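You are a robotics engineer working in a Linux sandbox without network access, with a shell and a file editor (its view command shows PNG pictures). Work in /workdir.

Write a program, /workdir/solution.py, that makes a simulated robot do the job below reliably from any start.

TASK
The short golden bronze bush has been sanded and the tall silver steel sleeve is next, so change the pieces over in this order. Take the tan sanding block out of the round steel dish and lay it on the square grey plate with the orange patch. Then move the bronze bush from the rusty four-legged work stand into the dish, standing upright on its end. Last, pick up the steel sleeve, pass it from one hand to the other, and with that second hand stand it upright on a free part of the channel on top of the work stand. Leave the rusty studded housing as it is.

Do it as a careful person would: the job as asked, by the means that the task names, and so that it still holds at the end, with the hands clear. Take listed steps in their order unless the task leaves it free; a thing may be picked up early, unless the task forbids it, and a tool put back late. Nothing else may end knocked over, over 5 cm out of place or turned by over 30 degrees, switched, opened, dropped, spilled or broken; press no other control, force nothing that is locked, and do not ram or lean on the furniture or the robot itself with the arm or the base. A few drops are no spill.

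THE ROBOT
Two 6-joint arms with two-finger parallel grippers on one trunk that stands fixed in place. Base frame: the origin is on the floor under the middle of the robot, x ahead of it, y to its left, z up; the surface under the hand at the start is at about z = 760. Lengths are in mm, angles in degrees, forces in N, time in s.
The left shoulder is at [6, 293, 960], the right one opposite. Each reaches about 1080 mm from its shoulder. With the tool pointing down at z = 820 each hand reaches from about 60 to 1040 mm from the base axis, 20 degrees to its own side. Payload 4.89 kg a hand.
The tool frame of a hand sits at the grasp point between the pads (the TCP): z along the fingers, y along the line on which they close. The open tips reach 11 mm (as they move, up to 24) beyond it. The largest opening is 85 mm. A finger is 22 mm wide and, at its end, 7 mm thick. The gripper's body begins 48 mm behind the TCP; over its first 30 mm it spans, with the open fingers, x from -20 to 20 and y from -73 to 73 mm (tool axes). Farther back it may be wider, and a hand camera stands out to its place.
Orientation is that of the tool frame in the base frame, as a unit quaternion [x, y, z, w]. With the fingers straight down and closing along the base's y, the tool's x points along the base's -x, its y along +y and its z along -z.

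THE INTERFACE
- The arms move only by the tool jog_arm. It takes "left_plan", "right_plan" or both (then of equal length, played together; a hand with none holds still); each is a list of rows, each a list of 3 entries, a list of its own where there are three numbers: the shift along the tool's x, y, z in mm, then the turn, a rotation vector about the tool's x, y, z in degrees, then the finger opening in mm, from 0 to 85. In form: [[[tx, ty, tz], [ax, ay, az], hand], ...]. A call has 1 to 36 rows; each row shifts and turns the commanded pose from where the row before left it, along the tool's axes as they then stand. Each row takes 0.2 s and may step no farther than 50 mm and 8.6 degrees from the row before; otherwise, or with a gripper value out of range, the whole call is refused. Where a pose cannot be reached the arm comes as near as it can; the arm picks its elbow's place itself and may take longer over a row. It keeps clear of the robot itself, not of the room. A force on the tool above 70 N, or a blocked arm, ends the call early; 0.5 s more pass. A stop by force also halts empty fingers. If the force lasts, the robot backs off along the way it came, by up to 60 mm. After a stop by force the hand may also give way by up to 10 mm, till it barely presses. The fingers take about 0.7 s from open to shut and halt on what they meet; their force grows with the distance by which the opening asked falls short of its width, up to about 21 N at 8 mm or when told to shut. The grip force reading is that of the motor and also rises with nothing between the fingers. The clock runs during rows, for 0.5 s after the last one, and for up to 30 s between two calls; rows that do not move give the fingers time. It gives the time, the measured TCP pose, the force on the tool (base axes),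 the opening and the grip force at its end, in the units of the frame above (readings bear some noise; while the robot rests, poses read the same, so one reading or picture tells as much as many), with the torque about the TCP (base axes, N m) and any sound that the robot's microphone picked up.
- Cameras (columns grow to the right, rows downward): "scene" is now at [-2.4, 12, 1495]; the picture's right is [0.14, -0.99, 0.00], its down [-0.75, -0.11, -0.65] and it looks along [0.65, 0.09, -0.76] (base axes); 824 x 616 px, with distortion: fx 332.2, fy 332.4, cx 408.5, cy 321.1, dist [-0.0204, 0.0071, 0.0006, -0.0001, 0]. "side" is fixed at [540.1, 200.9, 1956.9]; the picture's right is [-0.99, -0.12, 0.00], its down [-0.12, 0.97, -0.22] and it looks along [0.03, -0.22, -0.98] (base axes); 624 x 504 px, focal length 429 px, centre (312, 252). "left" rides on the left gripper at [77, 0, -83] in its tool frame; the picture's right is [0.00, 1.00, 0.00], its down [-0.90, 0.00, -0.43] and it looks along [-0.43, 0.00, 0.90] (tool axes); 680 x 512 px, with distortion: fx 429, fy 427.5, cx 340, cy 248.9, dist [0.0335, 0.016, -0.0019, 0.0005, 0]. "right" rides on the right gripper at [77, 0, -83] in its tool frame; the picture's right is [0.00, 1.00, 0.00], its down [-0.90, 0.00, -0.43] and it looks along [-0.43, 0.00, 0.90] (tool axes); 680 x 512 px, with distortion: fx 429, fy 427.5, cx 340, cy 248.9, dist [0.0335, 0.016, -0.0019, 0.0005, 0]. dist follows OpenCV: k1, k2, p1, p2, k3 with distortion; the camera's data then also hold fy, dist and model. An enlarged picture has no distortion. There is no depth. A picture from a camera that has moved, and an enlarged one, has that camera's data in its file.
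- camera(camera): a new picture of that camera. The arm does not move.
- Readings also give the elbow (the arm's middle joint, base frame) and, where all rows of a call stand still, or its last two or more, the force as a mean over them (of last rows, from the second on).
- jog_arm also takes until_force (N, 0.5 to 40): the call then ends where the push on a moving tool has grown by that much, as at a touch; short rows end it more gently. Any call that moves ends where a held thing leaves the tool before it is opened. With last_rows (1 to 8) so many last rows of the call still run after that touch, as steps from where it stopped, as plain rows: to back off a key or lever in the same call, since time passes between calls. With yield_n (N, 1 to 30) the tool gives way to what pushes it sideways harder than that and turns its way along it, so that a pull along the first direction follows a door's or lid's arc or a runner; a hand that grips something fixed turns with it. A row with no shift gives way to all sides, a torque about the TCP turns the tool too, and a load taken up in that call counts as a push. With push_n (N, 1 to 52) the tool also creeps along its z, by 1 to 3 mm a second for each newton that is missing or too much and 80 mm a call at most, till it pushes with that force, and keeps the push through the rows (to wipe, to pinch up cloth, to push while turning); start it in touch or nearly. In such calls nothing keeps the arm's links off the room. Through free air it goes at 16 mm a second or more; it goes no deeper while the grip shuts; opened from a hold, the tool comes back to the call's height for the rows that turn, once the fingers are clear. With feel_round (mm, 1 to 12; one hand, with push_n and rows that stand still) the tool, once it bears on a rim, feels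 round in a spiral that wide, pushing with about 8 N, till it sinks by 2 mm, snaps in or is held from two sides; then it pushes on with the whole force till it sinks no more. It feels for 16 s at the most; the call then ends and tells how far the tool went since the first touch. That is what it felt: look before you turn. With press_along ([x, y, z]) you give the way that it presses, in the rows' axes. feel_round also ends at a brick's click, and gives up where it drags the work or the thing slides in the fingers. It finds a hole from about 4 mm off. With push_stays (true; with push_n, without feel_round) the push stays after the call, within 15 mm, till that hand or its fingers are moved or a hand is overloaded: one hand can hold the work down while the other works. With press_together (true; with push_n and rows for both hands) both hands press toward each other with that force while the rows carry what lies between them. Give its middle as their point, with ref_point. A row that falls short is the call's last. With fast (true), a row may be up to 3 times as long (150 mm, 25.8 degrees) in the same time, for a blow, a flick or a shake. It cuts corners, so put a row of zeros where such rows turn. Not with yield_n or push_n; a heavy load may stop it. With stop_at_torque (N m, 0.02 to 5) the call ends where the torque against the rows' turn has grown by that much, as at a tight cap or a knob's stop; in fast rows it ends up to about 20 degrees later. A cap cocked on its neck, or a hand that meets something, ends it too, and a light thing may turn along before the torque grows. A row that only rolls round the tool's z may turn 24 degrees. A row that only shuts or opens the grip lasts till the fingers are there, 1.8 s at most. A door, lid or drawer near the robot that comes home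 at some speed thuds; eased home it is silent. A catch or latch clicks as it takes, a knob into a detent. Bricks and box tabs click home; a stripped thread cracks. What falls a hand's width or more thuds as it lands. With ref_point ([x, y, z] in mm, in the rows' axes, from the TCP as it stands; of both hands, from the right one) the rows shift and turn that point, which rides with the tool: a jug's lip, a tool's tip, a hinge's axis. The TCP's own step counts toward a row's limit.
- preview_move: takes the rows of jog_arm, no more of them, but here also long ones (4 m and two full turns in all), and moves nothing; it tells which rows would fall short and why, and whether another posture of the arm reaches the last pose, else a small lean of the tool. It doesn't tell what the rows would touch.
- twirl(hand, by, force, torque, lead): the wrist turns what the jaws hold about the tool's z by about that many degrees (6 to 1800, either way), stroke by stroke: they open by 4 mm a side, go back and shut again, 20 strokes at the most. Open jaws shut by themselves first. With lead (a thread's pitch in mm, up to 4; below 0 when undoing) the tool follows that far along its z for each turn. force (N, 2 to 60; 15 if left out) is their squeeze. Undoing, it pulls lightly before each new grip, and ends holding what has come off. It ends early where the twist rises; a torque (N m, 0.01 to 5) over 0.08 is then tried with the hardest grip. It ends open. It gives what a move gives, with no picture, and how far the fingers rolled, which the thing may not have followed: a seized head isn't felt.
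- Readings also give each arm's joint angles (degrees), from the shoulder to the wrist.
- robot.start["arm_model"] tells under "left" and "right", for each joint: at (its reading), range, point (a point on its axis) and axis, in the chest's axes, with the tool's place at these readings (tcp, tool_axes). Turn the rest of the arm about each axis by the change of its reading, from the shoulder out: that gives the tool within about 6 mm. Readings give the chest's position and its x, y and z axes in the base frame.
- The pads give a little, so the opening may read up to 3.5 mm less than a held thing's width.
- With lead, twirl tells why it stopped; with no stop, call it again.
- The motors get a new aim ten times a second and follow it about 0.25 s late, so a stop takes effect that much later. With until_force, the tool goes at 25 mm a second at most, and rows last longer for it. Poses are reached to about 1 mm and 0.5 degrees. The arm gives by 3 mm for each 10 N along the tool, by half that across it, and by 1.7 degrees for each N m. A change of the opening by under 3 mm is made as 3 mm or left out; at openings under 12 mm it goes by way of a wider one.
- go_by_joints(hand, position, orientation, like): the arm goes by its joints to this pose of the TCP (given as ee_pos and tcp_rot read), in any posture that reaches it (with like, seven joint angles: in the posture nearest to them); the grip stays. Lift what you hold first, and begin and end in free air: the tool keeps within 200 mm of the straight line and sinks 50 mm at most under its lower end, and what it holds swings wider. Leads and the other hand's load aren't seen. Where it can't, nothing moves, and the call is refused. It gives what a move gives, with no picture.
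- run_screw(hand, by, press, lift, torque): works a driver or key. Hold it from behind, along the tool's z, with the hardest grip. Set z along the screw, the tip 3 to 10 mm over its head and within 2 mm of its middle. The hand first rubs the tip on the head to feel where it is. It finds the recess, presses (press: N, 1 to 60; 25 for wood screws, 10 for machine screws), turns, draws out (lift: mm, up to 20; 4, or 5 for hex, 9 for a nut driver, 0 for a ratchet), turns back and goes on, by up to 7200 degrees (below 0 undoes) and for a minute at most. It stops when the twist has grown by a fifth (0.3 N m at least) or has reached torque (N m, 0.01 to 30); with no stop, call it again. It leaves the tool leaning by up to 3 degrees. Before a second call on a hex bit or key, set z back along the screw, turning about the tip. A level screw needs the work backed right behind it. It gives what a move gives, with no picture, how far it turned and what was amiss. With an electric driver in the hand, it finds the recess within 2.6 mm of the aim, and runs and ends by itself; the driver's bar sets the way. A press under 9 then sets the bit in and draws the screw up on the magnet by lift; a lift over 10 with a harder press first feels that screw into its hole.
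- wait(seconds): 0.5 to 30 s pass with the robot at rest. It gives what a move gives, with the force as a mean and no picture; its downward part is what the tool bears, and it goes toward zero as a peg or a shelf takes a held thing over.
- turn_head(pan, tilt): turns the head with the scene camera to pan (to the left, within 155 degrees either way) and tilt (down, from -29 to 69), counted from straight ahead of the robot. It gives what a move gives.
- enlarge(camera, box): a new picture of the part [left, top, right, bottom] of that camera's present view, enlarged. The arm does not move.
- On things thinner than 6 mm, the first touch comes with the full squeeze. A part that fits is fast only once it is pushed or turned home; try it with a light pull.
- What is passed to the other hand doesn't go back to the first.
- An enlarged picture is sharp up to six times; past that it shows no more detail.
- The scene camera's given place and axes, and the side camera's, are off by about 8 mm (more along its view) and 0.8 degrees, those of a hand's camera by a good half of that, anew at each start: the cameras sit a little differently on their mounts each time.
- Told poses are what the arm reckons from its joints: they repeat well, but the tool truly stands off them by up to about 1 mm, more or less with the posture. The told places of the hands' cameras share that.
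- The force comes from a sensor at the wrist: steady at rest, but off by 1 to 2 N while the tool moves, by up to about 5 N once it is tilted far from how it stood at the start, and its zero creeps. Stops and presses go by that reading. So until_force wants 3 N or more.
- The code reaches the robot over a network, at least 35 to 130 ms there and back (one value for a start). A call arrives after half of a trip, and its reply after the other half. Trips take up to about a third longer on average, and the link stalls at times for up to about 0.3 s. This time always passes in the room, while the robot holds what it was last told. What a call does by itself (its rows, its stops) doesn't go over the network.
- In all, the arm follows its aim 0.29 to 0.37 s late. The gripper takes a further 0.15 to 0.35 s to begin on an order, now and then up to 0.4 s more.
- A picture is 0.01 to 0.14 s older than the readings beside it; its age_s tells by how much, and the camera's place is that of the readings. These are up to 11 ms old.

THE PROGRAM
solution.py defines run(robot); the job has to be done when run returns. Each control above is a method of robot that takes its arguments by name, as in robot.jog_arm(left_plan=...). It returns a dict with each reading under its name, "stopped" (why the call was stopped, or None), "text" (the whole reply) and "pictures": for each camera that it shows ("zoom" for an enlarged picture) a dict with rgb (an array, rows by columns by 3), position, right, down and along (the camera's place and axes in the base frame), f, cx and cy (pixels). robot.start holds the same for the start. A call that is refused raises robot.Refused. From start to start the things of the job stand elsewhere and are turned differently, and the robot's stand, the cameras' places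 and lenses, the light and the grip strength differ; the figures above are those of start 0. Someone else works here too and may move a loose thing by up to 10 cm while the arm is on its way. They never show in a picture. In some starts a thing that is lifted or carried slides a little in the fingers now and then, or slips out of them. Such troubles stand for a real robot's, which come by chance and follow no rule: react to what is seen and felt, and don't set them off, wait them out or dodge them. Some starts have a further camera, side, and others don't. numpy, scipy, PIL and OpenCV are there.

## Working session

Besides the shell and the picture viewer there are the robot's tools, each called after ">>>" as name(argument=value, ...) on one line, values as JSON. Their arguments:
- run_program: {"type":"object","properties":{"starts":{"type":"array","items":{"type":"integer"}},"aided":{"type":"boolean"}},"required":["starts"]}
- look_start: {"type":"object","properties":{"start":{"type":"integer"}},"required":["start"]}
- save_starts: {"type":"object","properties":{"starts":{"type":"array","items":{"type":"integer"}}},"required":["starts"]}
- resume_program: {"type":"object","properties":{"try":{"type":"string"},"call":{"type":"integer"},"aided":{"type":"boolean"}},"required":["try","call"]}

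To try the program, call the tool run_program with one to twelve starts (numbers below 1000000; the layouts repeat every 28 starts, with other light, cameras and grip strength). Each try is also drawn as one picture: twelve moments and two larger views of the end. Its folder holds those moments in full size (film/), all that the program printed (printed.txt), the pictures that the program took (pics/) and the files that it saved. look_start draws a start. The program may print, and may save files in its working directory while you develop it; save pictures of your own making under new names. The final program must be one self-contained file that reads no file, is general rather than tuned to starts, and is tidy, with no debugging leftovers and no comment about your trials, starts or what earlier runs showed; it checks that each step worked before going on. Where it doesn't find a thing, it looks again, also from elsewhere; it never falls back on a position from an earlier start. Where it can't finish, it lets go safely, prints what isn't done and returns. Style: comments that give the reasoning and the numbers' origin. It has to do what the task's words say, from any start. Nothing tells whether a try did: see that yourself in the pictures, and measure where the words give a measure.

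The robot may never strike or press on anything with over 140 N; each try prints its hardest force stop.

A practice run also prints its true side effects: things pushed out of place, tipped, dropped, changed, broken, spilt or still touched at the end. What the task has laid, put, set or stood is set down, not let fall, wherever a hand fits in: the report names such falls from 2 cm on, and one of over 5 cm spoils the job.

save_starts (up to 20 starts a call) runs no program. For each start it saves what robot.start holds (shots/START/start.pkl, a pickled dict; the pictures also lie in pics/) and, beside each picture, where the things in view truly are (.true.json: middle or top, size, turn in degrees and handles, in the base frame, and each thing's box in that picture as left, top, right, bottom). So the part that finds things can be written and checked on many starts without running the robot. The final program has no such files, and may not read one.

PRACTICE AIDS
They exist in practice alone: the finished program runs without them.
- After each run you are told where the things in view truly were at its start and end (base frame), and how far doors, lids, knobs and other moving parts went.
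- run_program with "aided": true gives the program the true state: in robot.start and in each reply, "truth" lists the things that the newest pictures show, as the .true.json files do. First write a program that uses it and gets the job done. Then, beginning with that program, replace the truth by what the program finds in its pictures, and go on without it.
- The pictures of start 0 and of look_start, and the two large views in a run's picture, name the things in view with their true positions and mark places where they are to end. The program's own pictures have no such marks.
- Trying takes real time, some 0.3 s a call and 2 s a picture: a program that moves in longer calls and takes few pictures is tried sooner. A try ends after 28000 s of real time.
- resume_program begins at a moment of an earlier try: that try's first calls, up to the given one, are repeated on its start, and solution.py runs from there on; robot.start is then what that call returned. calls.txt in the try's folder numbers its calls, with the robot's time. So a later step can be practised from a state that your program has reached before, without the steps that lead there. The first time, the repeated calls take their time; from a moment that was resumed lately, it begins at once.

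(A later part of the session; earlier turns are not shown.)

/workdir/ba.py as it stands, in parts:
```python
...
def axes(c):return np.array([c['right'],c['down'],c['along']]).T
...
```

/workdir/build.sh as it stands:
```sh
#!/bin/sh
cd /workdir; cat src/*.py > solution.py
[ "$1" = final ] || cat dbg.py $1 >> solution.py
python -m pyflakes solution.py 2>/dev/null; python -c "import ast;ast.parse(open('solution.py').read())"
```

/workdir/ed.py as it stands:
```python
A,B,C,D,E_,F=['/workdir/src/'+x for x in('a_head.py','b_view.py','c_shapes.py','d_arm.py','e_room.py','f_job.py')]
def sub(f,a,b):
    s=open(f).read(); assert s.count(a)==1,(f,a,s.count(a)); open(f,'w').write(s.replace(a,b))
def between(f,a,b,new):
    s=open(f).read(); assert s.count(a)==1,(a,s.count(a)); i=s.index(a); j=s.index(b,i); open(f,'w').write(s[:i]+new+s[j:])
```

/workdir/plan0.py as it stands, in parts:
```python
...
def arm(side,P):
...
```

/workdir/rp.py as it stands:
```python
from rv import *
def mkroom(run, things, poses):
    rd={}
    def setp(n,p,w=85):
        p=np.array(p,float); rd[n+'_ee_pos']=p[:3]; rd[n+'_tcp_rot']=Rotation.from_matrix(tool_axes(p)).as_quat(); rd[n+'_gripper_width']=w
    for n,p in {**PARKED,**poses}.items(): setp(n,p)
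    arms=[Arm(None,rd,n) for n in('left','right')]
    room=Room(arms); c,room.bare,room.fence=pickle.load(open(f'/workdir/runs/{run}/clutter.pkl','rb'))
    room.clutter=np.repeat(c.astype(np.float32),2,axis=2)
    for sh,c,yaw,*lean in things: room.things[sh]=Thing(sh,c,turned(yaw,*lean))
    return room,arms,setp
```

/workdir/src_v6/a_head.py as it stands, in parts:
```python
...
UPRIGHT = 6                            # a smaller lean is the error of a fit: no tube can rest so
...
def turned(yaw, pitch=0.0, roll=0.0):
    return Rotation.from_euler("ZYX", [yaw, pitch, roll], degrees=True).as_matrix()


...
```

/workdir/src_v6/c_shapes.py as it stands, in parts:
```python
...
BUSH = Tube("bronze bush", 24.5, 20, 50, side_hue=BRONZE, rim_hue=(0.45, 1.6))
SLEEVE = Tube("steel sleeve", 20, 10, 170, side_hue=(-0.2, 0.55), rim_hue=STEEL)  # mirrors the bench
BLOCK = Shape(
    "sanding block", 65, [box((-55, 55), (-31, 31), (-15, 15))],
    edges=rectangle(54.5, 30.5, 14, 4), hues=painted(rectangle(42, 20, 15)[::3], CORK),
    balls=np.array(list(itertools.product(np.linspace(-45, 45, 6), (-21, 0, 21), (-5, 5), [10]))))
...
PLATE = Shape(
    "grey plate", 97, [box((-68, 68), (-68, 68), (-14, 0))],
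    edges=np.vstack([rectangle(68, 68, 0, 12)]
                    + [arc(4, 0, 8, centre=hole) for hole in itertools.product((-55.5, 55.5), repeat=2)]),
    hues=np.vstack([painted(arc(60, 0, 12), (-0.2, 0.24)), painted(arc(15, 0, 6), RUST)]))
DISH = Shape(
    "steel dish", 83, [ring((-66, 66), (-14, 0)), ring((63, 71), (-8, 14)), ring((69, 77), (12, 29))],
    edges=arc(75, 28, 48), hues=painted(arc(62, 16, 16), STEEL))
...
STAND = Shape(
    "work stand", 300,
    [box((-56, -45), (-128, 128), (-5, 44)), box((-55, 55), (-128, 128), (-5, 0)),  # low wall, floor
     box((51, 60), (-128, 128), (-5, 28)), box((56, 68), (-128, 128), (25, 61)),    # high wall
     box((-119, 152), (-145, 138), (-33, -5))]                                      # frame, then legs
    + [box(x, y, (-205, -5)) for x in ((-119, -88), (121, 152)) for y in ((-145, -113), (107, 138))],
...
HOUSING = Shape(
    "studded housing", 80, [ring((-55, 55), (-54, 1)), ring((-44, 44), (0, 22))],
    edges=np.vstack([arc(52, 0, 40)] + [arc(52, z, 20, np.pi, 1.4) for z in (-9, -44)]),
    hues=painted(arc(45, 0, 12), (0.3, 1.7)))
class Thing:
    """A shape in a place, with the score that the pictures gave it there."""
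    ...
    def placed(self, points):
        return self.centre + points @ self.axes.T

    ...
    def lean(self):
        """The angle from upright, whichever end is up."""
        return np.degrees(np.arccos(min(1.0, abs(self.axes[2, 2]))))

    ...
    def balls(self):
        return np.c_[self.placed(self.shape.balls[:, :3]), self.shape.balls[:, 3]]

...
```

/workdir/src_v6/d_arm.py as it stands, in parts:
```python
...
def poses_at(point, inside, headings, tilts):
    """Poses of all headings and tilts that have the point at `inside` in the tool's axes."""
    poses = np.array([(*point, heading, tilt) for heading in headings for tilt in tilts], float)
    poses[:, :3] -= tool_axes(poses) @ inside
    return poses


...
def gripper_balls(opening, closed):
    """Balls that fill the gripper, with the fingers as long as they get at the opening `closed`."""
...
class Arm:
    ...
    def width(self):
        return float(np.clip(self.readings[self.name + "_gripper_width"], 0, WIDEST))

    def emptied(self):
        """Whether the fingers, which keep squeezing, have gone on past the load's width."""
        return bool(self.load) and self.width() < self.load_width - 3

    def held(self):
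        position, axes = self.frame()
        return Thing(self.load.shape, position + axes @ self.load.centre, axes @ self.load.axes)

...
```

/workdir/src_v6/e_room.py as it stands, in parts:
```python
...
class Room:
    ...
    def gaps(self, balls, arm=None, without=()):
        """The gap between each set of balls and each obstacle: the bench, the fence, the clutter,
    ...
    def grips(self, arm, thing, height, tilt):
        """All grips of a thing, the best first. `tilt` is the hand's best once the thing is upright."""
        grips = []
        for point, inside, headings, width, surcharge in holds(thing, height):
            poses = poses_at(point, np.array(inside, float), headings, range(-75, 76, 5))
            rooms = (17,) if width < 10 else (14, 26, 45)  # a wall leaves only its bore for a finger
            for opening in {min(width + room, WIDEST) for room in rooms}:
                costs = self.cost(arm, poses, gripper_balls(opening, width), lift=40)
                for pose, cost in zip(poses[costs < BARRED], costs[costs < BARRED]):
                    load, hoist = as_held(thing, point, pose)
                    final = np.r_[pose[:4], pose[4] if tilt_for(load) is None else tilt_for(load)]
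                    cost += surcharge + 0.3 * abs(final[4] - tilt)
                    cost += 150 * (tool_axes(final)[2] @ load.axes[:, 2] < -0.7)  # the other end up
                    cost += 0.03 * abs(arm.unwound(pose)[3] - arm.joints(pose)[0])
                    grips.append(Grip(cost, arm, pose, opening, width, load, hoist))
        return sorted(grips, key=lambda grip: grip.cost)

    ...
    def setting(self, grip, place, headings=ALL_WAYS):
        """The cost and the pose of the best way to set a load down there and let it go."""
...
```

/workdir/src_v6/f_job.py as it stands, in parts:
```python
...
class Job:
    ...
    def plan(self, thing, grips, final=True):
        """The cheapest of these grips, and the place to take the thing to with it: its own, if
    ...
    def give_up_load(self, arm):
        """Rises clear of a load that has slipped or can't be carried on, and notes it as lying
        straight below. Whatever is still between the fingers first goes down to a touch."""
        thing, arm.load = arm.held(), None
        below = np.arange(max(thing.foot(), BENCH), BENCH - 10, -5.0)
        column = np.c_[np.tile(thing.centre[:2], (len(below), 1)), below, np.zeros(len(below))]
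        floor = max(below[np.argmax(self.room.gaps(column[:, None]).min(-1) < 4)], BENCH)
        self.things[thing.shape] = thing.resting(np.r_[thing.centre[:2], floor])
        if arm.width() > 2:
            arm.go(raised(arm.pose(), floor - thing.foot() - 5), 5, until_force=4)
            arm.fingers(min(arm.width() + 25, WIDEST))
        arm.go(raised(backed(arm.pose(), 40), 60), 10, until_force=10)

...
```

```bash
cd /workdir && cat > e14.py <<'EOF'
from rp import *
import time
run='030_start125'
base=[(STAND,(901,140,965),15),(DISH,(580,60,774),0),(PLATE,(510,-329,774),62),(SLEEVE,(404,348,845),0),(BLOCK,(510,-335,789),90)]
def go(loc):
    room,arms,setp=mkroom(run,base,{})
    st=room.things[STAND]; room.things[HOUSING]=Thing(HOUSING,st.placed(np.array([17,-40,73.])),st.axes@turned(0,25))
    thing=room.things[BUSH]=Thing(BUSH,st.placed(np.array([*loc,25.])),np.eye(3))
    j=Job.__new__(Job); j.room=room; j.things=room.things; j.set_down=set()
    t=time.process_time()
    grips=[g for a in arms for g in room.grips(a,thing,11,35)]; t1=time.process_time()
    try: g,p=j.plan(thing,grips,True)
    except Setback as e: print(loc,e); return
    c,pose=room.setting(g,p)
    shut=room.gaps(g.arm.balls(g.pose,gripper_balls(g.width,g.width)),without=[BUSH]).min()
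    print(loc,len(grips),'->',g.arm.name,f'{g.cost:.0f}+{c:.0f}',np.round(g.pose),'open',g.opening,'w',g.width,p.support and p.support.name,f'shut gap {shut:.1f}',f'{t1-t:.1f}s')
for x in (-20.5,-16,-10,0,10,20,26):
    for y in (45,70,100): go((x,y))
EOF
cat rv.py | head -12; python e14.py
```

```text
from t_common import *
import pickle,os
from numpy import array
def rviews(run):
    d=f'/workdir/runs/{run}';recs=[];f=open(d+'/views.pkl','rb')
    try:
        while 1: recs.append(pickle.load(f))
    except EOFError: pass
    files=[x for x in sorted(glob.glob(d+'/pics/*.png'),key=lambda x:int(os.path.basename(x).split('_')[0])) if not os.path.basename(x).startswith('000')]
    if os.path.exists(d+'/mounts.pkl'): m=pickle.load(open(d+'/mounts.pkl','rb'))
    else:
        s=[l for l in open(d+'/log.txt') if 'mounts' in l][0];m=eval(s[s.index('{'):s.index('}')+1])
(-20.5, 45) 142 -> left 52+11 [ 868.  182. 1008.  -70.   30.] open 85.0 w 49.0 steel dish shut gap -10.6 2.4s
(-20.5, 70) 243 -> left 51+10 [ 862.  205. 1008.  -70.   25.] open 85.0 w 49.0 steel dish shut gap -10.3 2.5s
(-20.5, 100) 435 -> left 25+10 [ 853.  230. 1009.   20.   20.] open 85.0 w 49.0 steel dish shut gap 7.3 2.7s
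(-16, 45) 90 -> left 93+3 [ 874.  202. 1022.  -10.   15.] open 21.5 w 4.5 steel dish shut gap 24.1 2.3s
(-16, 70) 196 -> left 71+7 [ 864.  203. 1008.   10.   25.] open 63.0 w 49.0 steel dish shut gap 9.8 2.5s
(-16, 100) 411 -> left 21+11 [ 856.  231. 1008.   20.   25.] open 85.0 w 49.0 steel dish shut gap 9.8 2.7s
(-10, 45) 88 -> left 93+3 [ 879.  204. 1022.  -10.   15.] open 21.5 w 4.5 steel dish shut gap 29.9 2.3s
(-10, 70) 220 -> left 58+7 [ 870.  205. 1009.    0.   20.] open 75.0 w 49.0 steel dish shut gap 12.7 2.4s
(-10, 100) 479 -> left 20+11 [ 862.  233. 1008.   20.   25.] open 85.0 w 49.0 steel dish shut gap 15.0 2.7s
(0, 45) 126 -> left 95+3 [ 889.  206. 1022.  -10.   15.] open 21.5 w 4.5 steel dish shut gap 26.8 2.2s
(0, 70) 308 -> left 45+7 [ 880.  208. 1009.  -10.   20.] open 75.0 w 49.0 steel dish shut gap 16.0 2.3s
(0, 100) 710 -> left 16+12 [ 871.  236. 1008.   10.   30.] open 85.0 w 49.0 steel dish shut gap 19.4 2.7s
(10, 45) 90 -> left 101+3 [ 895.  208. 1022.    0.   15.] open 21.5 w 4.5 steel dish shut gap 22.7 2.1s
(10, 70) 292 -> left 49+9 [ 888.  211. 1008.  -10.   35.] open 75.0 w 49.0 steel dish shut gap 15.4 2.3s
(10, 100) 670 -> left 14+11 [ 881.  239. 1008.    0.   30.] open 85.0 w 49.0 steel dish shut gap 19.4 2.5s
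(20, 45) 61 -> left 111+3 [ 905.  211. 1022.    0.   15.] open 21.5 w 4.5 steel dish shut gap 15.2 2.0s
(20, 70) 143 -> left 83+12 [ 896.  213. 1006.    0.   50.] open 63.0 w 49.0 steel dish shut gap 10.1 2.1s
(20, 100) 435 -> left 22+9 [ 890.  241. 1008.   10.   35.] open 75.0 w 49.0 steel dish shut gap 13.8 2.4s
(26, 45) 48 -> left 118+3 [ 907.  211. 1022.   10.   15.] open 21.5 w 4.5 steel dish shut gap 14.1 1.9s
(26, 70) 102 -> left 98+3 [ 891.  200. 1022.  -40.   15.] open 21.5 w 4.5 steel dish shut gap 28.5 2.1s
(26, 100) 346 -> left 24+13 [ 896.  243. 1008.   10.   35.] open 85.0 w 49.0 steel dish shut gap 8.0 2.1s
```

```bash
cd /workdir && python - <<'EOF'
from ed import *
sub(E_,'''            poses = poses_at(point, np.array(inside, float), headings, range(-75, 76, 5))
''','''            poses = poses_at(point, np.array(inside, float), headings, range(-75, 76, 5))
            # Fingers that are clear while open could still shut on a wall that the thing stands against.
            shut = self.gaps(arm.balls(poses, gripper_balls(width, width)), without=[thing.shape])
            poses = poses[shut.min(-1) > 0]
''')
sub(F,'''        thing, arm.load = arm.held(), None
        below =''','''        thing, arm.load = arm.held(), None
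        self.room.failed.append(self.grips.pop(arm).pose)
        below =''')
EOF
./build.sh final; cat t_common.py | head; python e14.py; echo; python e11.py
```

```text
import glob,json,time,sys,re
import numpy as np,cv2
np.set_printoptions(precision=1,suppress=True,linewidth=170)
G={}
for f in sorted(glob.glob('/workdir/src/*.py')): exec(compile(open(f).read(),f,'exec'),G)
globals().update({k:v for k,v in G.items() if not k.startswith('__')})
from geo import load
from mont import mont
import plan0
def own_balls(p,w=85):
(-20.5, 45) 78 -> left 95+3 [ 873.  200. 1022.  -20.   15.] open 21.5 w 4.5 steel dish shut gap 22.3 0.7s
(-20.5, 70) 173 -> left 79+7 [ 860.  202. 1009.   10.   20.] open 75.0 w 49.0 steel dish shut gap 7.3 0.9s
(-20.5, 100) 311 -> left 25+10 [ 853.  230. 1009.   20.   20.] open 85.0 w 49.0 steel dish shut gap 7.3 1.0s
(-16, 45) 84 -> left 93+3 [ 874.  202. 1022.  -10.   15.] open 21.5 w 4.5 steel dish shut gap 24.1 0.7s
(-16, 70) 188 -> left 71+7 [ 864.  203. 1008.   10.   25.] open 63.0 w 49.0 steel dish shut gap 9.8 0.9s
(-16, 100) 368 -> left 21+11 [ 856.  231. 1008.   20.   25.] open 85.0 w 49.0 steel dish shut gap 9.8 1.1s
(-10, 45) 88 -> left 93+3 [ 879.  204. 1022.  -10.   15.] open 21.5 w 4.5 steel dish shut gap 29.9 0.8s
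(-10, 70) 220 -> left 58+7 [ 870.  205. 1009.    0.   20.] open 75.0 w 49.0 steel dish shut gap 12.7 1.5s
(-10, 100) 456 -> left 20+11 [ 862.  233. 1008.   20.   25.] open 85.0 w 49.0 steel dish shut gap 15.0 1.7s
(0, 45) 126 -> left 95+3 [ 889.  206. 1022.  -10.   15.] open 21.5 w 4.5 steel dish shut gap 26.8 0.9s
(0, 70) 308 -> left 45+7 [ 880.  208. 1009.  -10.   20.] open 75.0 w 49.0 steel dish shut gap 16.0 1.6s
(0, 100) 709 -> left 16+12 [ 871.  236. 1008.   10.   30.] open 85.0 w 49.0 steel dish shut gap 19.4 2.6s
(10, 45) 90 -> left 101+3 [ 895.  208. 1022.    0.   15.] open 21.5 w 4.5 steel dish shut gap 22.7 0.8s
(10, 70) 292 -> left 49+9 [ 888.  211. 1008.  -10.   35.] open 75.0 w 49.0 steel dish shut gap 15.4 1.6s
(10, 100) 670 -> left 14+11 [ 881.  239. 1008.    0.   30.] open 85.0 w 49.0 steel dish shut gap 19.4 1.9s
(20, 45) 61 -> left 111+3 [ 905.  211. 1022.    0.   15.] open 21.5 w 4.5 steel dish shut gap 15.2 0.7s
(20, 70) 143 -> left 83+12 [ 896.  213. 1006.    0.   50.] open 63.0 w 49.0 steel dish shut gap 10.1 0.9s
(20, 100) 435 -> left 22+9 [ 890.  241. 1008.   10.   35.] open 75.0 w 49.0 steel dish shut gap 13.8 1.6s
(26, 45) 48 -> left 118+3 [ 907.  211. 1022.   10.   15.] open 21.5 w 4.5 steel dish shut gap 14.1 0.6s
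(26, 70) 102 -> left 98+3 [ 891.  200. 1022.  -40.   15.] open 21.5 w 4.5 steel dish shut gap 28.5 0.8s
(26, 100) 346 -> left 24+13 [ 896.  243. 1008.   10.   35.] open 85.0 w 49.0 steel dish shut gap 8.0 1.3s

bronze bush ((697, 37.6, 784.5), 20, 90) 0 342 -> left 28+7 [698.8  38.3 795.3  20.  -10. ] 49.0 None [614. 192. 760.] 90 [ 20. -10.] 0.6+3.2s
bronze bush ((750, 10, 784.5), 20, 90) 0 429 -> left 23+8 [748.4  14.3 797.1 290.   35. ] 50.0 None [686. 148. 760.] 90 [-60.  35.] 0.5+9.0s
bronze bush ((758, 16, 784.5), 50, 90) 0 535 -> left 15+8 [754.5  18.9 797.1 320.   35. ] 50.0 None [686. 148. 760.] 90 [-50.  35.] 0.6+8.1s
bronze bush ((758, 16, 784.5), 230, 90) 0 535 -> right 31+23 [ 752.6    9.5  791.6 -130.   -50. ] 49.0 steel dish [580.  -1. 774.] 0 [-80.  40.] 0.6+3.0s
bronze bush ((697, 37.6, 784.5), 20, 90) 1 342 -> left 186+24 [690.4  35.2 792.9 200.  -40. ] 49.0 steel dish [580.  -1. 774.] 0 [-130.   50.] 0.6+2.0s
bronze bush ((750, 10, 784.5), 20, 90) 1 429 -> left 183+17 [742.7   7.3 792.3 200.  -45. ] 49.0 steel dish [580.  -1. 774.] 0 [-130.   45.] 0.5+4.7s
bronze bush ((758, 16, 784.5), 50, 90) 1 535 -> right 181+23 [752.6   9.5 791.6 230.  -50. ] 49.0 steel dish [580.  -1. 774.] 0 [-80.  40.] 0.6+4.5s
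bronze bush ((758, 16, 784.5), 230, 90) 1 535 -> right 31+23 [ 752.6    9.5  791.6 -130.   -50. ] 49.0 steel dish [580.  -1. 774.] 0 [-80.  40.] 0.6+3.0s
bronze bush ((933, 107, 990), 0) 0 180 -> left 44+8 [ 929.   107.  1007.9    0.    30. ] 49.0 steel dish [580.  -1. 774.] 0 [-20.  30.] 1.0+0.2s
sanding block ((580, 0, 793), 90) 0 1274 -> right 57+13 [580.    1.5 809.9  90.   -5. ] 62 grey plate [ 510. -329.  774.] 0 [90. -5.] 1.4+2.9s
steel sleeve ((600, 200, 845), 0) 0 1059 -> left 20+10 [602.2 193.8 857.6 110.   55. ] 40 work stand [933.3 106.2 965. ] 0 [-30.  55.] 2.3+0.4s
steel sleeve ((600, 200, 780), 30, 90) 0 528 -> left 22+10 [603.3 201.9 790.3  30.  -20. ] 40 work stand [933.3 106.2 965. ] 0 [-20.  70.] 0.5+0.2s
steel sleeve ((600, 200, 780), 30, 90) 0 663 -> left 27+8 [606.1 203.5 788.4  30.  -40. ] 40 None [542. 236. 760.] 0 [110.  50.] 0.6+0.1s
steel sleeve ((600, 200, 780), 120, 90) 1 1087 -> left 32+8 [596.8 205.5 789.  120.  -35. ] 40 None [542. 236. 760.] 0 [110.  55.] 1.0+0.2s
```

```bash
cd /workdir && grep -n "self.grips" src/f_job.py
```

```text
47:        self.grips = {}         # by arm, the grip that it holds with
340:        self.grips[arm] = grip._replace(pose=pose)
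364:            self.grips[arm] = self.grips[arm]._replace(load=arm.load)
399:        pose = self.room.setting(self.grips[arm], place)[1]
409:            pose = self.room.poses_for(self.grips[arm], place, [pose[3]])[0]
433:        thing, grip = arm.held(), self.grips.pop(arm)
444:        self.put(arm, self.plan(arm.held(), [self.grips[arm]], final)[1])
465:            grip = self.grips[giver]
500:        self.room.failed.append(self.grips.pop(arm).pose)
```

```bash
cd /workdir && python - <<'EOF'
from ed import *
sub(D,"self.width() < self.load_width - 3","self.width() < max(self.load_width - 3, self.load_width / 2)")
EOF
cat > inj_wall.py <<'EOF'


_holds = holds
def holds(thing, height):
    ways = _holds(thing, height)
    return ways[1:] if thing.shape is BUSH and thing.lean() < UPRIGHT else ways
EOF
./build.sh inj_wall.py; cat dbg.py | head -70; cat lg.sh
```

```text
# ---- development logging (not part of the final program)
import time as _time, pickle as _pickle, traceback as _tb
np.set_printoptions(precision=1, suppress=True, linewidth=200)
_LOG = open('log.txt', 'w')
_J = []
def _l(*a):
    print(f"[{_J[0].readings['time_s']:6.1f}]" if _J else '', *a, file=_LOG, flush=True)
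def _t(t):
    return 'None' if t is None else f"{t.shape.name.split()[-1]}{t.centre} lean{t.lean():.0f} yaw{bearing(t.axes[:, 2 if t.lean() > 6 and t.shape is not BLOCK else 0]):.0f} s{t.score:.2f}"
def _wrap(cls, name, show):
    f = getattr(cls, name)
    def g(self, *a, **k):
        t = _time.process_time()
        try:
            r = f(self, *a, **k)
        except Exception as e:
            _l(name, 'RAISED', repr(e)); raise
        s = show(self, r, *a, **k)
        if s: _l(name, s, f'({_time.process_time() - t:.1f}s)' if _time.process_time() - t > 1 else '')
        return r
    setattr(cls, name, g)
_lv = []
def _view(s, r, cam, reply, key):
    _lv[:] = _lv[-1:] + [r]
    _pickle.dump(dict(key=key, cam=cam, pos=r.told[0], hiding=np.vstack([a.body() for a in s.arms]), time=s.readings['time_s']), _VF); _VF.flush()
_VF = open('views.pkl', 'wb')
_wrap(Job, 'view', _view)
_wrap(Job, 'guesses', lambda s, r, v, sh, around=None: f"{len(v)}v {around} " + ' | '.join(_t(t) for t in r[:3]))
_settled = Job.settled
def _s2(self, *a, **k):
    _last[:] = _last[-1], _settled(self, *a, **k); return _last[-1]
_last = [None]
Job.settled = _s2
_wrap(Job, 'tracked', lambda s, r, v, t, *a: f"{len(v)}v {'OK' if r else 'NO'} {_t(_last[-2])} d{_last[-2].centre - t.centre} vis{t.in_sight(v):.1f} far{_last[-1].score:.2f}@{np.linalg.norm(_last[-1].centre - t.centre):.0f}")
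_wrap(Job, 'check_load', lambda s, r, arm: f"{_t(arm.held())} in tool {arm.load.centre} s{arm.held().scores(_lv[-2:], 2.0)[0]:.2f}")
_wrap(Job, 'survey_stand', lambda s, r: _pickle.dump(s.mounts, open('mounts.pkl', 'wb')) or f"{_t(s.things[STAND])} {_t(s.things[HOUSING])} mounts {s.mounts}")
_wrap(Room, 'map_clutter', lambda s, r: (_pickle.dump((s.clutter[:, :, ::2].astype(np.float16), s.bare, s.fence), open('clutter.pkl', 'wb')), 'ok')[1])
_wrap(Room, 'grips', lambda s, r, arm, *a: f"{arm.name} {len(r)} " + ' | '.join(f"{g.cost:.0f} {g.pose[3:]} o{g.opening:.0f}" for g in r[:3]))
_wrap(Room, 'meeting', lambda s, r, *a: f"{r}")
_wrap(Room, 'route', lambda s, r, arm, a, b, own, load=None, cruise=0: f"{arm.name} {len(r)} rows to {b} gap {s.gaps(arm.balls(r, own), arm, [load.shape] if load else []).min(-1)[::max(1, len(r) // 8)].round()}" + (f" via {r[::max(1, len(r) // 6), :3].round().astype(int).tolist()}" if load else ''))
_wrap(Arm, 'jog', lambda s, r, rows, **k: f"{s.name} {len(rows)} {s.pose()} w{s.width():.1f} F{np.array(s.readings[s.name + '_ft_force'])} {(s.readings['stopped'] or '')[:60]}")
_g = Job.grasp
def _g2(self, grip):
    _l('GRASP', grip.arm.name, grip.load.shape.name, f'{grip.cost:.0f}', grip.pose, grip.opening, grip.width, round(grip.hoist)); return _g(self, grip)
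Job.grasp = _g2
_i = Job.__init__
def _i2(self, robot):
    _i(self, robot); _J.append(self)
Job.__init__ = _i2
_st = Setback.__init__
def _st2(self, *a):
    _l('SETBACK', *a); _st(self, *a)
Setback.__init__ = _st2
_wrap(Job, 'plan', lambda s, r, *a, **k: f"{r[0].cost:.0f} {r[1].support and r[1].support.name} {r[1].spot} lean{r[1].lean}")
#!/bin/sh
# lg.sh RUN [from-time] : compact log
awk -v t=${2:-0} '{s=$0; sub(/^\[ */,"",s); if (s+0>=t) print}' /workdir/runs/$1/log.txt | grep -v -E "${3:-route (left|right) [0-9]+ rows to \[ *4[05]0\.}" | sed 's/  */ /g; s/\[ /[/g' | cut -c1-${4:-260}
```

>>> run_program(starts=[13,4,20])

```text
start 13: the program ran to its end; ended at 269 s after 155 calls; force stops 0; side effects: none; picture: runs/031_start13/film.png
truly, at the start (base frame, mm): sanding block middle [530.0, 100.0, 793.0], turned -90.0 degrees; motor base plate middle [490.0, -184.0, 767.0], turned 78.0 degrees; bronze bush middle [883.0, 207.0, 990.0], turned -90.0 degrees; nut dish top [530.0, 100.0, 774.0], turned -90.0 degrees; shaft sleeve middle [502.0, 366.0, 845.0], turned 49.0 degrees; work stand channel top [901.0, 140.0, 965.0], turned -75.0 degrees; lattice gate middle [526.0, -586.0, 1183.0], turned to 0.0 degrees (shut 32.0, open -35.0)
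truly, at the end (base frame, mm): sanding block middle [490.0, -185.0, 789.0], turned -90.0 degrees; motor base plate middle [490.0, -184.0, 767.0], turned 78.0 degrees; bronze bush middle [531.0, 99.0, 799.0], turned -84.0 degrees; nut dish top [531.0, 100.0, 774.0], turned -90.0 degrees; shaft sleeve middle [879.0, 209.0, 1051.0], turned 96.0 degrees; work stand channel top [901.0, 140.0, 965.0], turned -75.0 degrees; lattice gate middle [526.0, -586.0, 1183.0], turned to 0.0 degrees (shut 32.0, open -35.0); slatted gate leaf middle [414.0, -641.0, 1186.0], turned to 0.0 degrees (shut 0.0, open 170.0)
truly, parts that move: lattice gate turns from 32 (shut) to -35 (open) degrees: 0 at the start, 0 to 0 on the way, 0 at the end; slatted gate leaf turns from 0 (shut) to 170 (open) degrees: 0 at the start, 0 to 0 on the way, 0 at the end
Trying again: the steel sleeve slid in the fingers or touched something.
Done: the block is on the plate, the bush in the dish and the sleeve on the channel.

start 4: the program ran to its end; ended at 272 s after 140 calls; force stops 0; side effects: none; picture: runs/031_start4/film.png
truly, at the start (base frame, mm): sanding block middle [580.0, 50.0, 793.0], turned -90.0 degrees; motor base plate middle [476.0, -184.0, 767.0], turned -91.0 degrees; bronze bush middle [933.0, 157.0, 990.0], turned -90.0 degrees; nut dish top [580.0, 50.0, 774.0], turned -90.0 degrees; shaft sleeve middle [407.0, 135.0, 845.0], turned -87.0 degrees; work stand channel top [951.0, 90.0, 965.0], turned -75.0 degrees; lattice gate middle [576.0, -636.0, 1183.0], turned to 0.0 degrees (shut 32.0, open -35.0)
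truly, at the end (base frame, mm): sanding block middle [477.0, -183.0, 789.0], turned -90.0 degrees; motor base plate middle [476.0, -184.0, 767.0], turned -91.0 degrees; bronze bush middle [577.0, 50.0, 799.0], turned -80.0 degrees; nut dish top [581.0, 50.0, 774.0], turned -90.0 degrees; shaft sleeve middle [934.0, 160.0, 1051.0], turned -23.0 degrees; work stand channel top [951.0, 90.0, 965.0], turned -75.0 degrees; lattice gate middle [576.0, -636.0, 1183.0], turned to 0.0 degrees (shut 32.0, open -35.0); slatted gate leaf middle [464.0, -691.0, 1186.0], turned to 0.0 degrees (shut 0.0, open 170.0)
truly, parts that move: lattice gate turns from 32 (shut) to -35 (open) degrees: 0 at the start, 0 to 0 on the way, 0 at the end; slatted gate leaf turns from 0 (shut) to 170 (open) degrees: 0 at the start, 0 to 0 on the way, 0 at the end
Done: the block is on the plate, the bush in the dish and the sleeve on the channel.

start 20: the program ran to its end; ended at 294 s after 119 calls; force stops 0; side effects: bush tipped; bush was dropped, not set down; picture: runs/031_start20/film.png
truly, at the start (base frame, mm): sanding block middle [530.0, 50.0, 793.0], turned -90.0 degrees; motor base plate middle [466.0, -277.0, 767.0], turned -43.0 degrees; bronze bush middle [883.0, 157.0, 990.0], turned -90.0 degrees; nut dish top [530.0, 50.0, 774.0], turned -90.0 degrees; shaft sleeve middle [515.0, 354.0, 845.0], turned 108.0 degrees
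truly, at the end (base frame, mm): sanding block middle [466.0, -279.0, 789.0], turned -90.0 degrees; motor base plate middle [466.0, -277.0, 767.0], turned -43.0 degrees; bronze bush middle [1186.0, -11.0, 785.0], turned -63.0 degrees; nut dish top [530.0, 50.0, 774.0], turned -90.0 degrees; shaft sleeve middle [515.0, 354.0, 845.0], turned 108.0 degrees; lattice gate middle [526.0, -636.0, 1183.0], turned to 0.0 degrees (shut 32.0, open -35.0); slatted gate leaf middle [414.0, -691.0, 1186.0], turned to 0.0 degrees (shut 0.0, open 170.0)
truly, parts that move: lattice gate turns from 32 (shut) to -35 (open) degrees: 0 at the start, 0 to 0 on the way, 0 at the end; slatted gate leaf turns from 0 (shut) to 170 (open) degrees: 0 at the start, 0 to 0 on the way, 0 at the end
Trying again: what was held has slipped out of the fingers.
Can't finish: the bronze bush is nowhere to be seen.
Not done: stand the bronze bush in the dish.
Not done: pass the steel sleeve from hand to hand and stand it on the channel.
```

```bash
cd /workdir && ./lg.sh 031_start20 100 | head -70; echo ======; ./lg.sh 031_start13 100 | grep -n -A25 "GRASP left bronze" | head -50; echo =====; ./lg.sh 031_start4 100 | grep -A28 "GRASP left bronze" | head -50
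```

```text
[100.9] jog right 18 [465.3 -274.6 834.7 89.8 -10. ] w62.1 F[0.7 1.9 -0.4] 
[100.9] check_load block[465.3 -276.1 802.5] lean4 yaw90 s0.00 in tool [-4.1 -0. 32. ] s0.55 
[100.9] tracked 2v OK plate[466.1 -277.3 774. ] lean0 yaw47 s0.65 d[0.3 0.1 0. ] vis2.0 far0.65@0 
[102.7] jog right 3 [466.1 -273. 834.2 90.2 -14.1] w62.1 F[-0.4 1.6 -0.9] 
[103.8] jog right 1 [466.3 -273.2 830.7 90.2 -14. ] w62.1 F[0.3 1.5 -0.2] 
[103.8] check_load block[466.3 -277. 798.7] lean0 yaw90 s0.00 in tool [-4.1 -0. 32. ] s0.63 
[103.8] tracked 2v OK plate[465.8 -277.3 774. ] lean0 yaw47 s0.64 d[0. 0.2 0. ] vis2.0 far0.64@0 
[106.2] jog right 11 [466.5 -273.2 822.4 90.1 -14.1] w62.1 F[0.9 0.7 0.8] stopped in row 7 (right hand): the force on the tool changed 
[107.7] jog right 2 [466.4 -273.2 822.4 90.1 -14.2] w85.0 F[0.8 0.7 0.8] 
[109.6] jog right 6 [466.3 -267. 846.4 90.1 -14.2] w85.0 F[-0.1 1. 0.1] 
[111.5] jog right 6 [466.2 -245.8 929.6 90.1 -14.2] w85.0 F[-0.1 0.7 -0.6] 
[114.8] jog right 13 [397.5 -298.7 1229.4 -0.2 0.3] w85.0 F[0.3 1. -0.6] 
[114.8] tracked 2v OK stand[901. 89.2 965. ] lean0 yaw15 s0.70 d[-0.2 -0.7 0. ] vis2.0 far0.70@1 
[114.8] tracked 2v OK dish[530.2 49.2 774. ] lean0 yaw0 s0.68 d[0.3 0.2 0. ] vis2.0 far0.68@0 
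[114.8] tracked 2v OK plate[465.7 -277.1 774. ] lean0 yaw47 s0.55 d[-0.1 0.3 0. ] vis1.3 far0.55@0 
[114.8] tracked 2v OK block[466. -277.6 789. ] lean0 yaw90 s0.68 d[-0.5 -0.6 0. ] vis1.2 far0.68@1 
[114.8] tracked 2v OK bush[884.1 156.6 990. ] lean0 yaw0 s0.48 d[0.3 -0.4 0. ] vis2.0 far0.48@0 
[114.8] tracked 2v OK sleeve[515.7 353.3 845. ] lean0 yaw0 s0.64 d[0. 0.1 0. ] vis1.0 far0.64@0 
[114.8] grips left 148 92 [0. 15.] o22 | 93 [-10. 15.] o22 | 93 [10. 15.] o22 
[114.8] grips right 0 
[114.8] plan 92 steel dish [529.9 49. 774. ] lean0 
[114.8] GRASP left bronze bush 92 [879.7 179.2 1022.5 0. 15. ] 21.5 4.5 0
[114.8] route left 12 rows to [851.2 179.2 1128.7 0. 15. ] gap [100. 100. 100. 100. 100. 100. 99. 88. 93. 100. 88. 73.] 
[119.7] jog left 12 [851.4 179.6 1128.6 0.2 14.7] w85.0 F[0.8 -0.1 0.2] 
[121.8] jog left 2 [851.4 179.7 1129.2 0.1 14.9] w22.1 F[0.8 -0.6 0.3] 
[121.8] tracked 1v OK bush[883.1 156.1 990. ] lean0 yaw0 s0.72 d[-0.7 -0.8 0. ] vis1.0 far0.72@1 
[124.2] jog left 7 [858.7 178.9 1099.8 0.2 14.9] w22.1 F[1. -0.9 -0.2] 
[124.2] tracked 1v OK bush[883.2 155.7 990. ] lean0 yaw0 s0.71 d[0.1 -0.5 0. ] vis1.0 far0.71@0 
[126.2] jog left 6 [865.5 177.6 1072.7 0.1 14.9] w22.1 F[0.4 -0.8 0.4] 
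[126.2] tracked 1v OK bush[883.5 155.7 990. ] lean0 yaw0 s0.71 d[0.3 0. 0. ] vis1.0 far0.71@0 
[128.3] jog left 6 [873.3 177.7 1047.1 -0.2 15.3] w22.1 F[0.7 -1.3 0.6] 
[128.3] tracked 1v OK bush[883.4 155.7 990. ] lean0 yaw0 s0.70 d[-0.2 -0.1 0. ] vis1.0 far0.70@0 
[130.4] jog left 6 [878.7 177.7 1023.3 -0.3 14.8] w22.1 F[0.8 -1. 0.4] 
[130.4] tracked 1v OK bush[883.5 155.4 990. ] lean0 yaw0 s0.65 d[-0. -0.4 0. ] vis1.0 far0.65@0 
[132.1] jog left 2 [878.7 177.9 1023.4 0.2 14.8] w8.0 F[0.7 -0.3 0.2] 
[132.1] plan 92 steel dish [529.9 49. 774. ] lean0 
[133.7] jog left 4 [878.9 177.6 1041.4 0.2 14.8] w8.0 F[1.5 -0.6 -3.2] 
[133.7] route left 26 rows to [541.1 68.7 876.5 -40. 15. ] gap [21. 16. 16. 37. 32. 53. 25. 16. 30.] via [[879, 178, 1061], [838, 164, 1082], [784, 147, 1073], [719, 126, 1010], [680, 114, 910], [620, 94, 876], [564, 76, 876]] 
[135.7] SETBACK what was held has slipped out of the fingers
[135.7] jog RAISED Setback('what was held has slipped out of the fingers')
[144.0] jog left 10 [824.2 165.1 1179.8 -5.3 14.8] w0.0 F[1.4 -0.5 -0.7] 
[146.9] jog left 11 [449.5 420.3 1228.6 -0.1 0.5] w0.0 F[0.3 -0.5 -0.4] 
[149.0] jog left 2 [449.9 420.5 1229.4 -0.2 0.1] w85.0 F[0.4 -1. 0. ] 
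[149.0] guesses 2v None bush[951.7 209.4 989.5] lean90 yaw105 s0.56 | bush[1004.4 7.5 989.5] lean90 yaw89 s0.46 | bush[915.2 205.2 784.5] lean90 yaw105 s0.35 (11.1s)
[149.0] route left 11 rows to [825.5 209.4 1137. 0. 25. ] gap [100. 100. 100. 100. 100. 100. 100. 93. 87. 83. 96.] 
[163.3] jog left 11 [826.4 209.9 1137.2 0.2 25. ] w85.0 F[1.8 -1.3 -0.3] 
[163.3] route left 19 rows to [924.1 225.4 1181. 150. -25. ] gap [86. 72. 74. 71. 80. 83. 85. 100. 83. 94.] 
[170.6] jog left 30 [923.7 226.9 1181. 149.9 -25.2] w85.0 F[2.3 -1.1 -1. ] 
[170.6] route left 25 rows to [888.6 318.7 1137. -60. 25. ] gap [84. 96. 81. 82. 80. 85. 99. 86. 93.] 
[182.2] jog left 47 [889.4 318.6 1137.4 -59.9 25. ] w85.0 F[1.1 -0.8 -0.8] 
[182.2] guesses 3v [951.7 209.4 989.5] bush[900.8 190.9 999.8] lean50 yaw118 s0.16 | bush[901.3 200.8 989.5] lean90 yaw97 s0.15 | bush[905.1 200.9 999.5] lean35 yaw-178 s0.12 (6.4s)
[182.2] route left 24 rows to [814.6 164.3 1225.9 135. -25. ] gap [85. 92. 89. 79. 75. 72. 78. 83.] 
[198.0] jog left 39 [813.9 164.3 1225.7 135.2 -25.1] w85.0 F[1.7 -0.2 -0.6] 
[198.0] route left 18 rows to [741.9 167.3 1201.6 -15. 15. ] gap [95. 87. 100. 100. 100. 100. 81. 88. 97.] 
[205.9] jog left 35 [741.7 167. 1201.3 -15.3 15.2] w85.0 F[0.8 -0.9 -0.2] 
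[205.9] route left 7 rows to [707.4 66.8 1157.8 30. 35. ] gap [99. 88. 80. 81. 84. 88. 92.] 
[208.3] jog left 7 [706.5 66.2 1159.2 30.1 34.8] w85.0 F[1.6 -1.7 -0.7] 
[208.3] guesses 3v [837.2 141.8 1034.4] bush[921.8 199.3 997.8] lean65 yaw19 s0.19 | bush[936.6 126.9 999.5] lean35 yaw3 s0.18 | bush[952.9 216.2 989.5] lean90 yaw124 s0.17 (8.7s)
[208.3] route left 10 rows to [540. 340. 1200. 40. -20.] gap [92. 80. 89. 100. 92. 100. 100. 100. 100. 100.] 
[220.2] jog left 10 [540.5 341.1 1199.9 40. -20.2] w85.0 F[0.1 0.5 0.3] 
[220.2] route left 7 rows to [710. 330. 1190. 0. -5.] gap [100. 100. 100. 100. 100. 100. 100.] 
[222.4] jog left 7 [710. 329.4 1188.2 -0.1 -5.5] w85.0 F[-0.1 -0.7 0.2] 
[222.4] route left 7 rows to [670. 130. 1190. -45. -15.] gap [92. 100. 90. 81. 96. 92. 92.] 
[224.7] jog left 7 [670. 129.7 1190.3 -44.8 -14.6] w85.0 F[-0.5 0.3 -0.4] 
[224.7] route left 7 rows to [520. 140. 1200. -90. -25.] gap [83. 95. 91. 100. 89. 71. 57.] 
[226.9] jog left 7 [520.8 141.1 1200.6 -90.1 -24.9] w85.0 F[0.5 -2.1 -0.2] 
[230.4] jog left 13 [449.9 419.6 1230.7 0.1 -0.1] w85.0 F[0.6 -0.4 0.1] 
[230.4] route right 7 rows to [540. -340. 1200. -40. -20.] gap [100. 100. 100. 100. 85. 70. 54.] 
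[232.5] jog right 7 [539.6 -339.8 1200.3 -40.1 -19.9] w85.0 F[-0.7 0.6 1. ] 
[232.5] route right 7 rows to [710. -330. 1190. -0. -5.] gap [60. 70. 72. 80. 85. 90. 91.] 
======
22:[114.2] GRASP left bronze bush 90 [881.1 228.2 1022.5 0. 15. ] 21.5 4.5 0
23-[114.2] route left 11 rows to [852.6 228.2 1128.7 0. 15. ] gap [100. 100. 100. 100. 100. 94. 82. 99. 100. 88. 73.] 
24-[119.6] jog left 11 [852.6 229.9 1129.4 0. 14.8] w85.0 F[-1. -0.8 0.3] 
25-[122.4] jog left 2 [852.6 229. 1129.2 0. 14.8] w21.6 F[-0.1 -0.5 0.2] 
26-[122.4] tracked 1v OK bush[885.5 205.4 990. ] lean0 yaw0 s0.73 d[0.2 -0.6 0. ] vis1.0 far0.73@1 
27-[124.7] jog left 7 [860.9 227.5 1098.6 0.1 15.3] w21.6 F[-0.6 -1.3 1.3] 
28-[124.7] tracked 1v OK bush[885.5 205.3 990. ] lean0 yaw0 s0.69 d[0.1 -0.1 0. ] vis1.0 far0.70@0 
29-[126.7] jog left 6 [868.1 227.4 1072.3 0. 14.7] w21.6 F[-1.1 -1.2 0.9] 
30-[126.7] tracked 1v OK bush[885.8 205.4 990. ] lean0 yaw0 s0.66 d[0.3 0.1 0. ] vis1.0 far0.65@0 
31-[128.8] jog left 6 [874.8 227.4 1047.6 -0. 15.2] w21.6 F[-1. -1.2 0.7] 
32-[128.8] tracked 1v OK bush[885.9 205.6 990. ] lean0 yaw0 s0.61 d[0.1 0.2 0. ] vis1.0 far0.61@0 
33-[131.0] jog left 6 [881.9 227.1 1023.2 0. 15.2] w21.6 F[-0.7 -0.7 0.8] 
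34-[131.0] tracked 1v OK bush[886.8 204.8 990. ] lean0 yaw0 s0.60 d[1. -0.6 0. ] vis1.0 far0.60@1 
35-[132.8] jog left 2 [881.9 227.1 1023.4 0. 15.1] w7.6 F[-0.4 -0.9 1.1] 
36-[132.8] plan 90 steel dish [530. 97.6 774. ] lean0 
37-[134.4] jog left 4 [882.1 227.2 1040.9 0.1 15.1] w7.6 F[-0.4 -1. -2.5] 
38-[134.4] route left 25 rows to [525.8 119.9 876.5 0. 15. ] gap [23. 16. 17. 30. 38. 71. 20. 16. 45.] via [[882, 227, 1061], [834, 213, 1082], [774, 195, 1063], [707, 174, 997], [664, 162, 899], [599, 142, 876], [526, 120, 876]] 
39-[140.5] jog left 25 [525.5 120.7 876. 0.1 14.8] w7.3 F[0. -0.5 -2.5] 
40-[140.5] check_load bush[530.2 98.4 845.6] lean4 yaw0 s0.00 in tool [3.3 -22.2 30.7] s0.55 
41-[140.5] tracked 2v OK dish[532.8 98.2 774. ] lean0 yaw0 s0.67 d[2.9 0.6 0. ] vis1.8 far0.67@3 
42-[142.1] jog left 2 [529.7 120.4 876.6 0. 11.5] w7.3 F[-0.2 0. -2.2] 
43-[144.4] jog left 8 [530.3 120.4 839.3 0.1 11. ] w7.3 F[-0.7 -0.9 -2.5] 
44-[144.4] check_load bush[533. 98.1 808.6] lean0 yaw0 s0.00 in tool [3.3 -22.2 30.7] s0.58 
45-[144.4] tracked 2v OK dish[533.1 98.2 774. ] lean0 yaw0 s0.64 d[3.1 0.6 0. ] vis1.8 far0.64@3 
46-[146.8] jog left 11 [530.1 120.5 832. -0. 10.9] w7.3 F[-0.4 -0.4 -2.2] stopped in row 6 (left hand): the force on the tool changed 
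47-[148.3] jog left 2 [530.1 120.5 832.1 0.1 11. ] w22.1 F[-0.4 -0.6 0.6] 
=====
[109.1] GRASP left bronze bush 105 [929.3 179.5 1022. 0. 20. ] 21.5 4.5 0
[109.1] route left 12 rows to [891.7 179.5 1125.4 0. 20. ] gap [96. 97. 97. 97. 97. 96. 89. 93. 100. 79. 91. 73.] 
[113.8] jog left 12 [891.7 179.6 1124.6 0.1 19.9] w85.0 F[-0.4 1. 1.5] 
[115.6] jog left 2 [891.7 179.6 1124.7 0.1 19.9] w21.2 F[-0.4 0.6 1.6] 
[115.6] tracked 1v OK bush[933.6 157. 990. ] lean0 yaw0 s0.74 d[-1.2 -0.3 0. ] vis1.0 far0.74@1 
[117.7] jog left 6 [901.1 179.4 1098.2 0.1 19.9] w21.2 F[0. 0.6 1.8] 
[117.7] tracked 1v OK bush[933.8 157.3 990. ] lean0 yaw0 s0.72 d[0.2 0.3 0. ] vis1.0 far0.72@0 
[119.8] jog left 6 [910.6 179.4 1070.4 0.1 19.9] w21.2 F[0. 0.7 2.1] 
[119.8] tracked 1v OK bush[933.9 157.4 990. ] lean0 yaw0 s0.72 d[0.1 0.1 0. ] vis1.0 far0.72@0 
[121.9] jog left 6 [919.3 179. 1046.7 -0.3 19.9] w21.2 F[-0.1 0.1 1.9] 
[121.9] tracked 1v OK bush[933.5 156.8 990. ] lean0 yaw0 s0.68 d[-0.4 -0.6 0. ] vis1.0 far0.69@1 
[124.0] jog left 6 [928.1 179.8 1022. 0. 20.3] w21.2 F[0. 0.3 1.7] 
[124.0] tracked 1v OK bush[934. 156.6 990. ] lean0 yaw0 s0.57 d[0.2 -0.8 0. ] vis1.0 far0.44@5 
[125.9] jog left 2 [928.2 179.8 1021.8 -0.1 20.3] w8.5 F[0.3 1.1 1.7] 
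[125.9] plan 105 steel dish [580.3 49.8 774. ] lean0 
[127.5] jog left 4 [928.2 179.7 1039.5 -0.1 20.3] w8.5 F[-0.4 0.2 -1.6] 
[127.5] route left 25 rows to [571.1 70.7 876. 10. 20. ] gap [21. 16. 17. 31. 37. 73. 20. 16. 45.] via [[928, 180, 1058], [883, 166, 1082], [821, 147, 1065], [754, 127, 995], [709, 113, 898], [644, 93, 876], [571, 71, 876]] 
[133.7] jog left 25 [570.6 69.5 877.2 10.2 19.9] w8.5 F[0.4 0.3 -0.9] 
[133.7] check_load bush[583.9 49.1 840.7] lean4 yaw10 s0.00 in tool [3.5 -22.3 37.7] s0.57 
[133.7] tracked 2v OK dish[581.7 49.5 774. ] lean0 yaw0 s0.72 d[1.4 -0.3 0. ] vis1.8 far0.72@1 
[135.6] jog left 3 [566.2 69.1 877.5 10.1 24.1] w8.5 F[0. 0.5 -1.1] 
[137.7] jog left 7 [565.8 69.5 844.3 9.6 24. ] w8.5 F[-0.4 0.4 -1.1] 
[137.7] check_load bush[581.5 49.6 808.5] lean0 yaw10 s0.00 in tool [3.5 -22.3 37.7] s0.53 
[137.7] tracked 2v OK dish[582.2 49.7 774. ] lean0 yaw0 s0.74 d[1.9 -0.1 0. ] vis1.4 far0.75@2 
[140.7] jog left 11 [566.6 68.9 831. 10.1 23.9] w8.5 F[0.7 1. -1. ] stopped in row 9 (left hand): the force on the tool changed 
[142.2] jog left 2 [566.2 68.9 831.3 10.1 23.9] w22.0 F[0.2 0.6 1.9] 
[143.9] jog left 5 [556.5 67.1 853.5 10. 23.8] w22.0 F[0.4 0.5 1.3] 
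[145.9] jog left 6 [521.7 61.2 931.7 10.1 23.9] w22.0 F[0.1 0.6 0.8] 
[149.1] jog left 12 [450.1 420.4 1229.3 -0.1 0.3] w22.0 F[-0.3 -0.3 0.6] 
```

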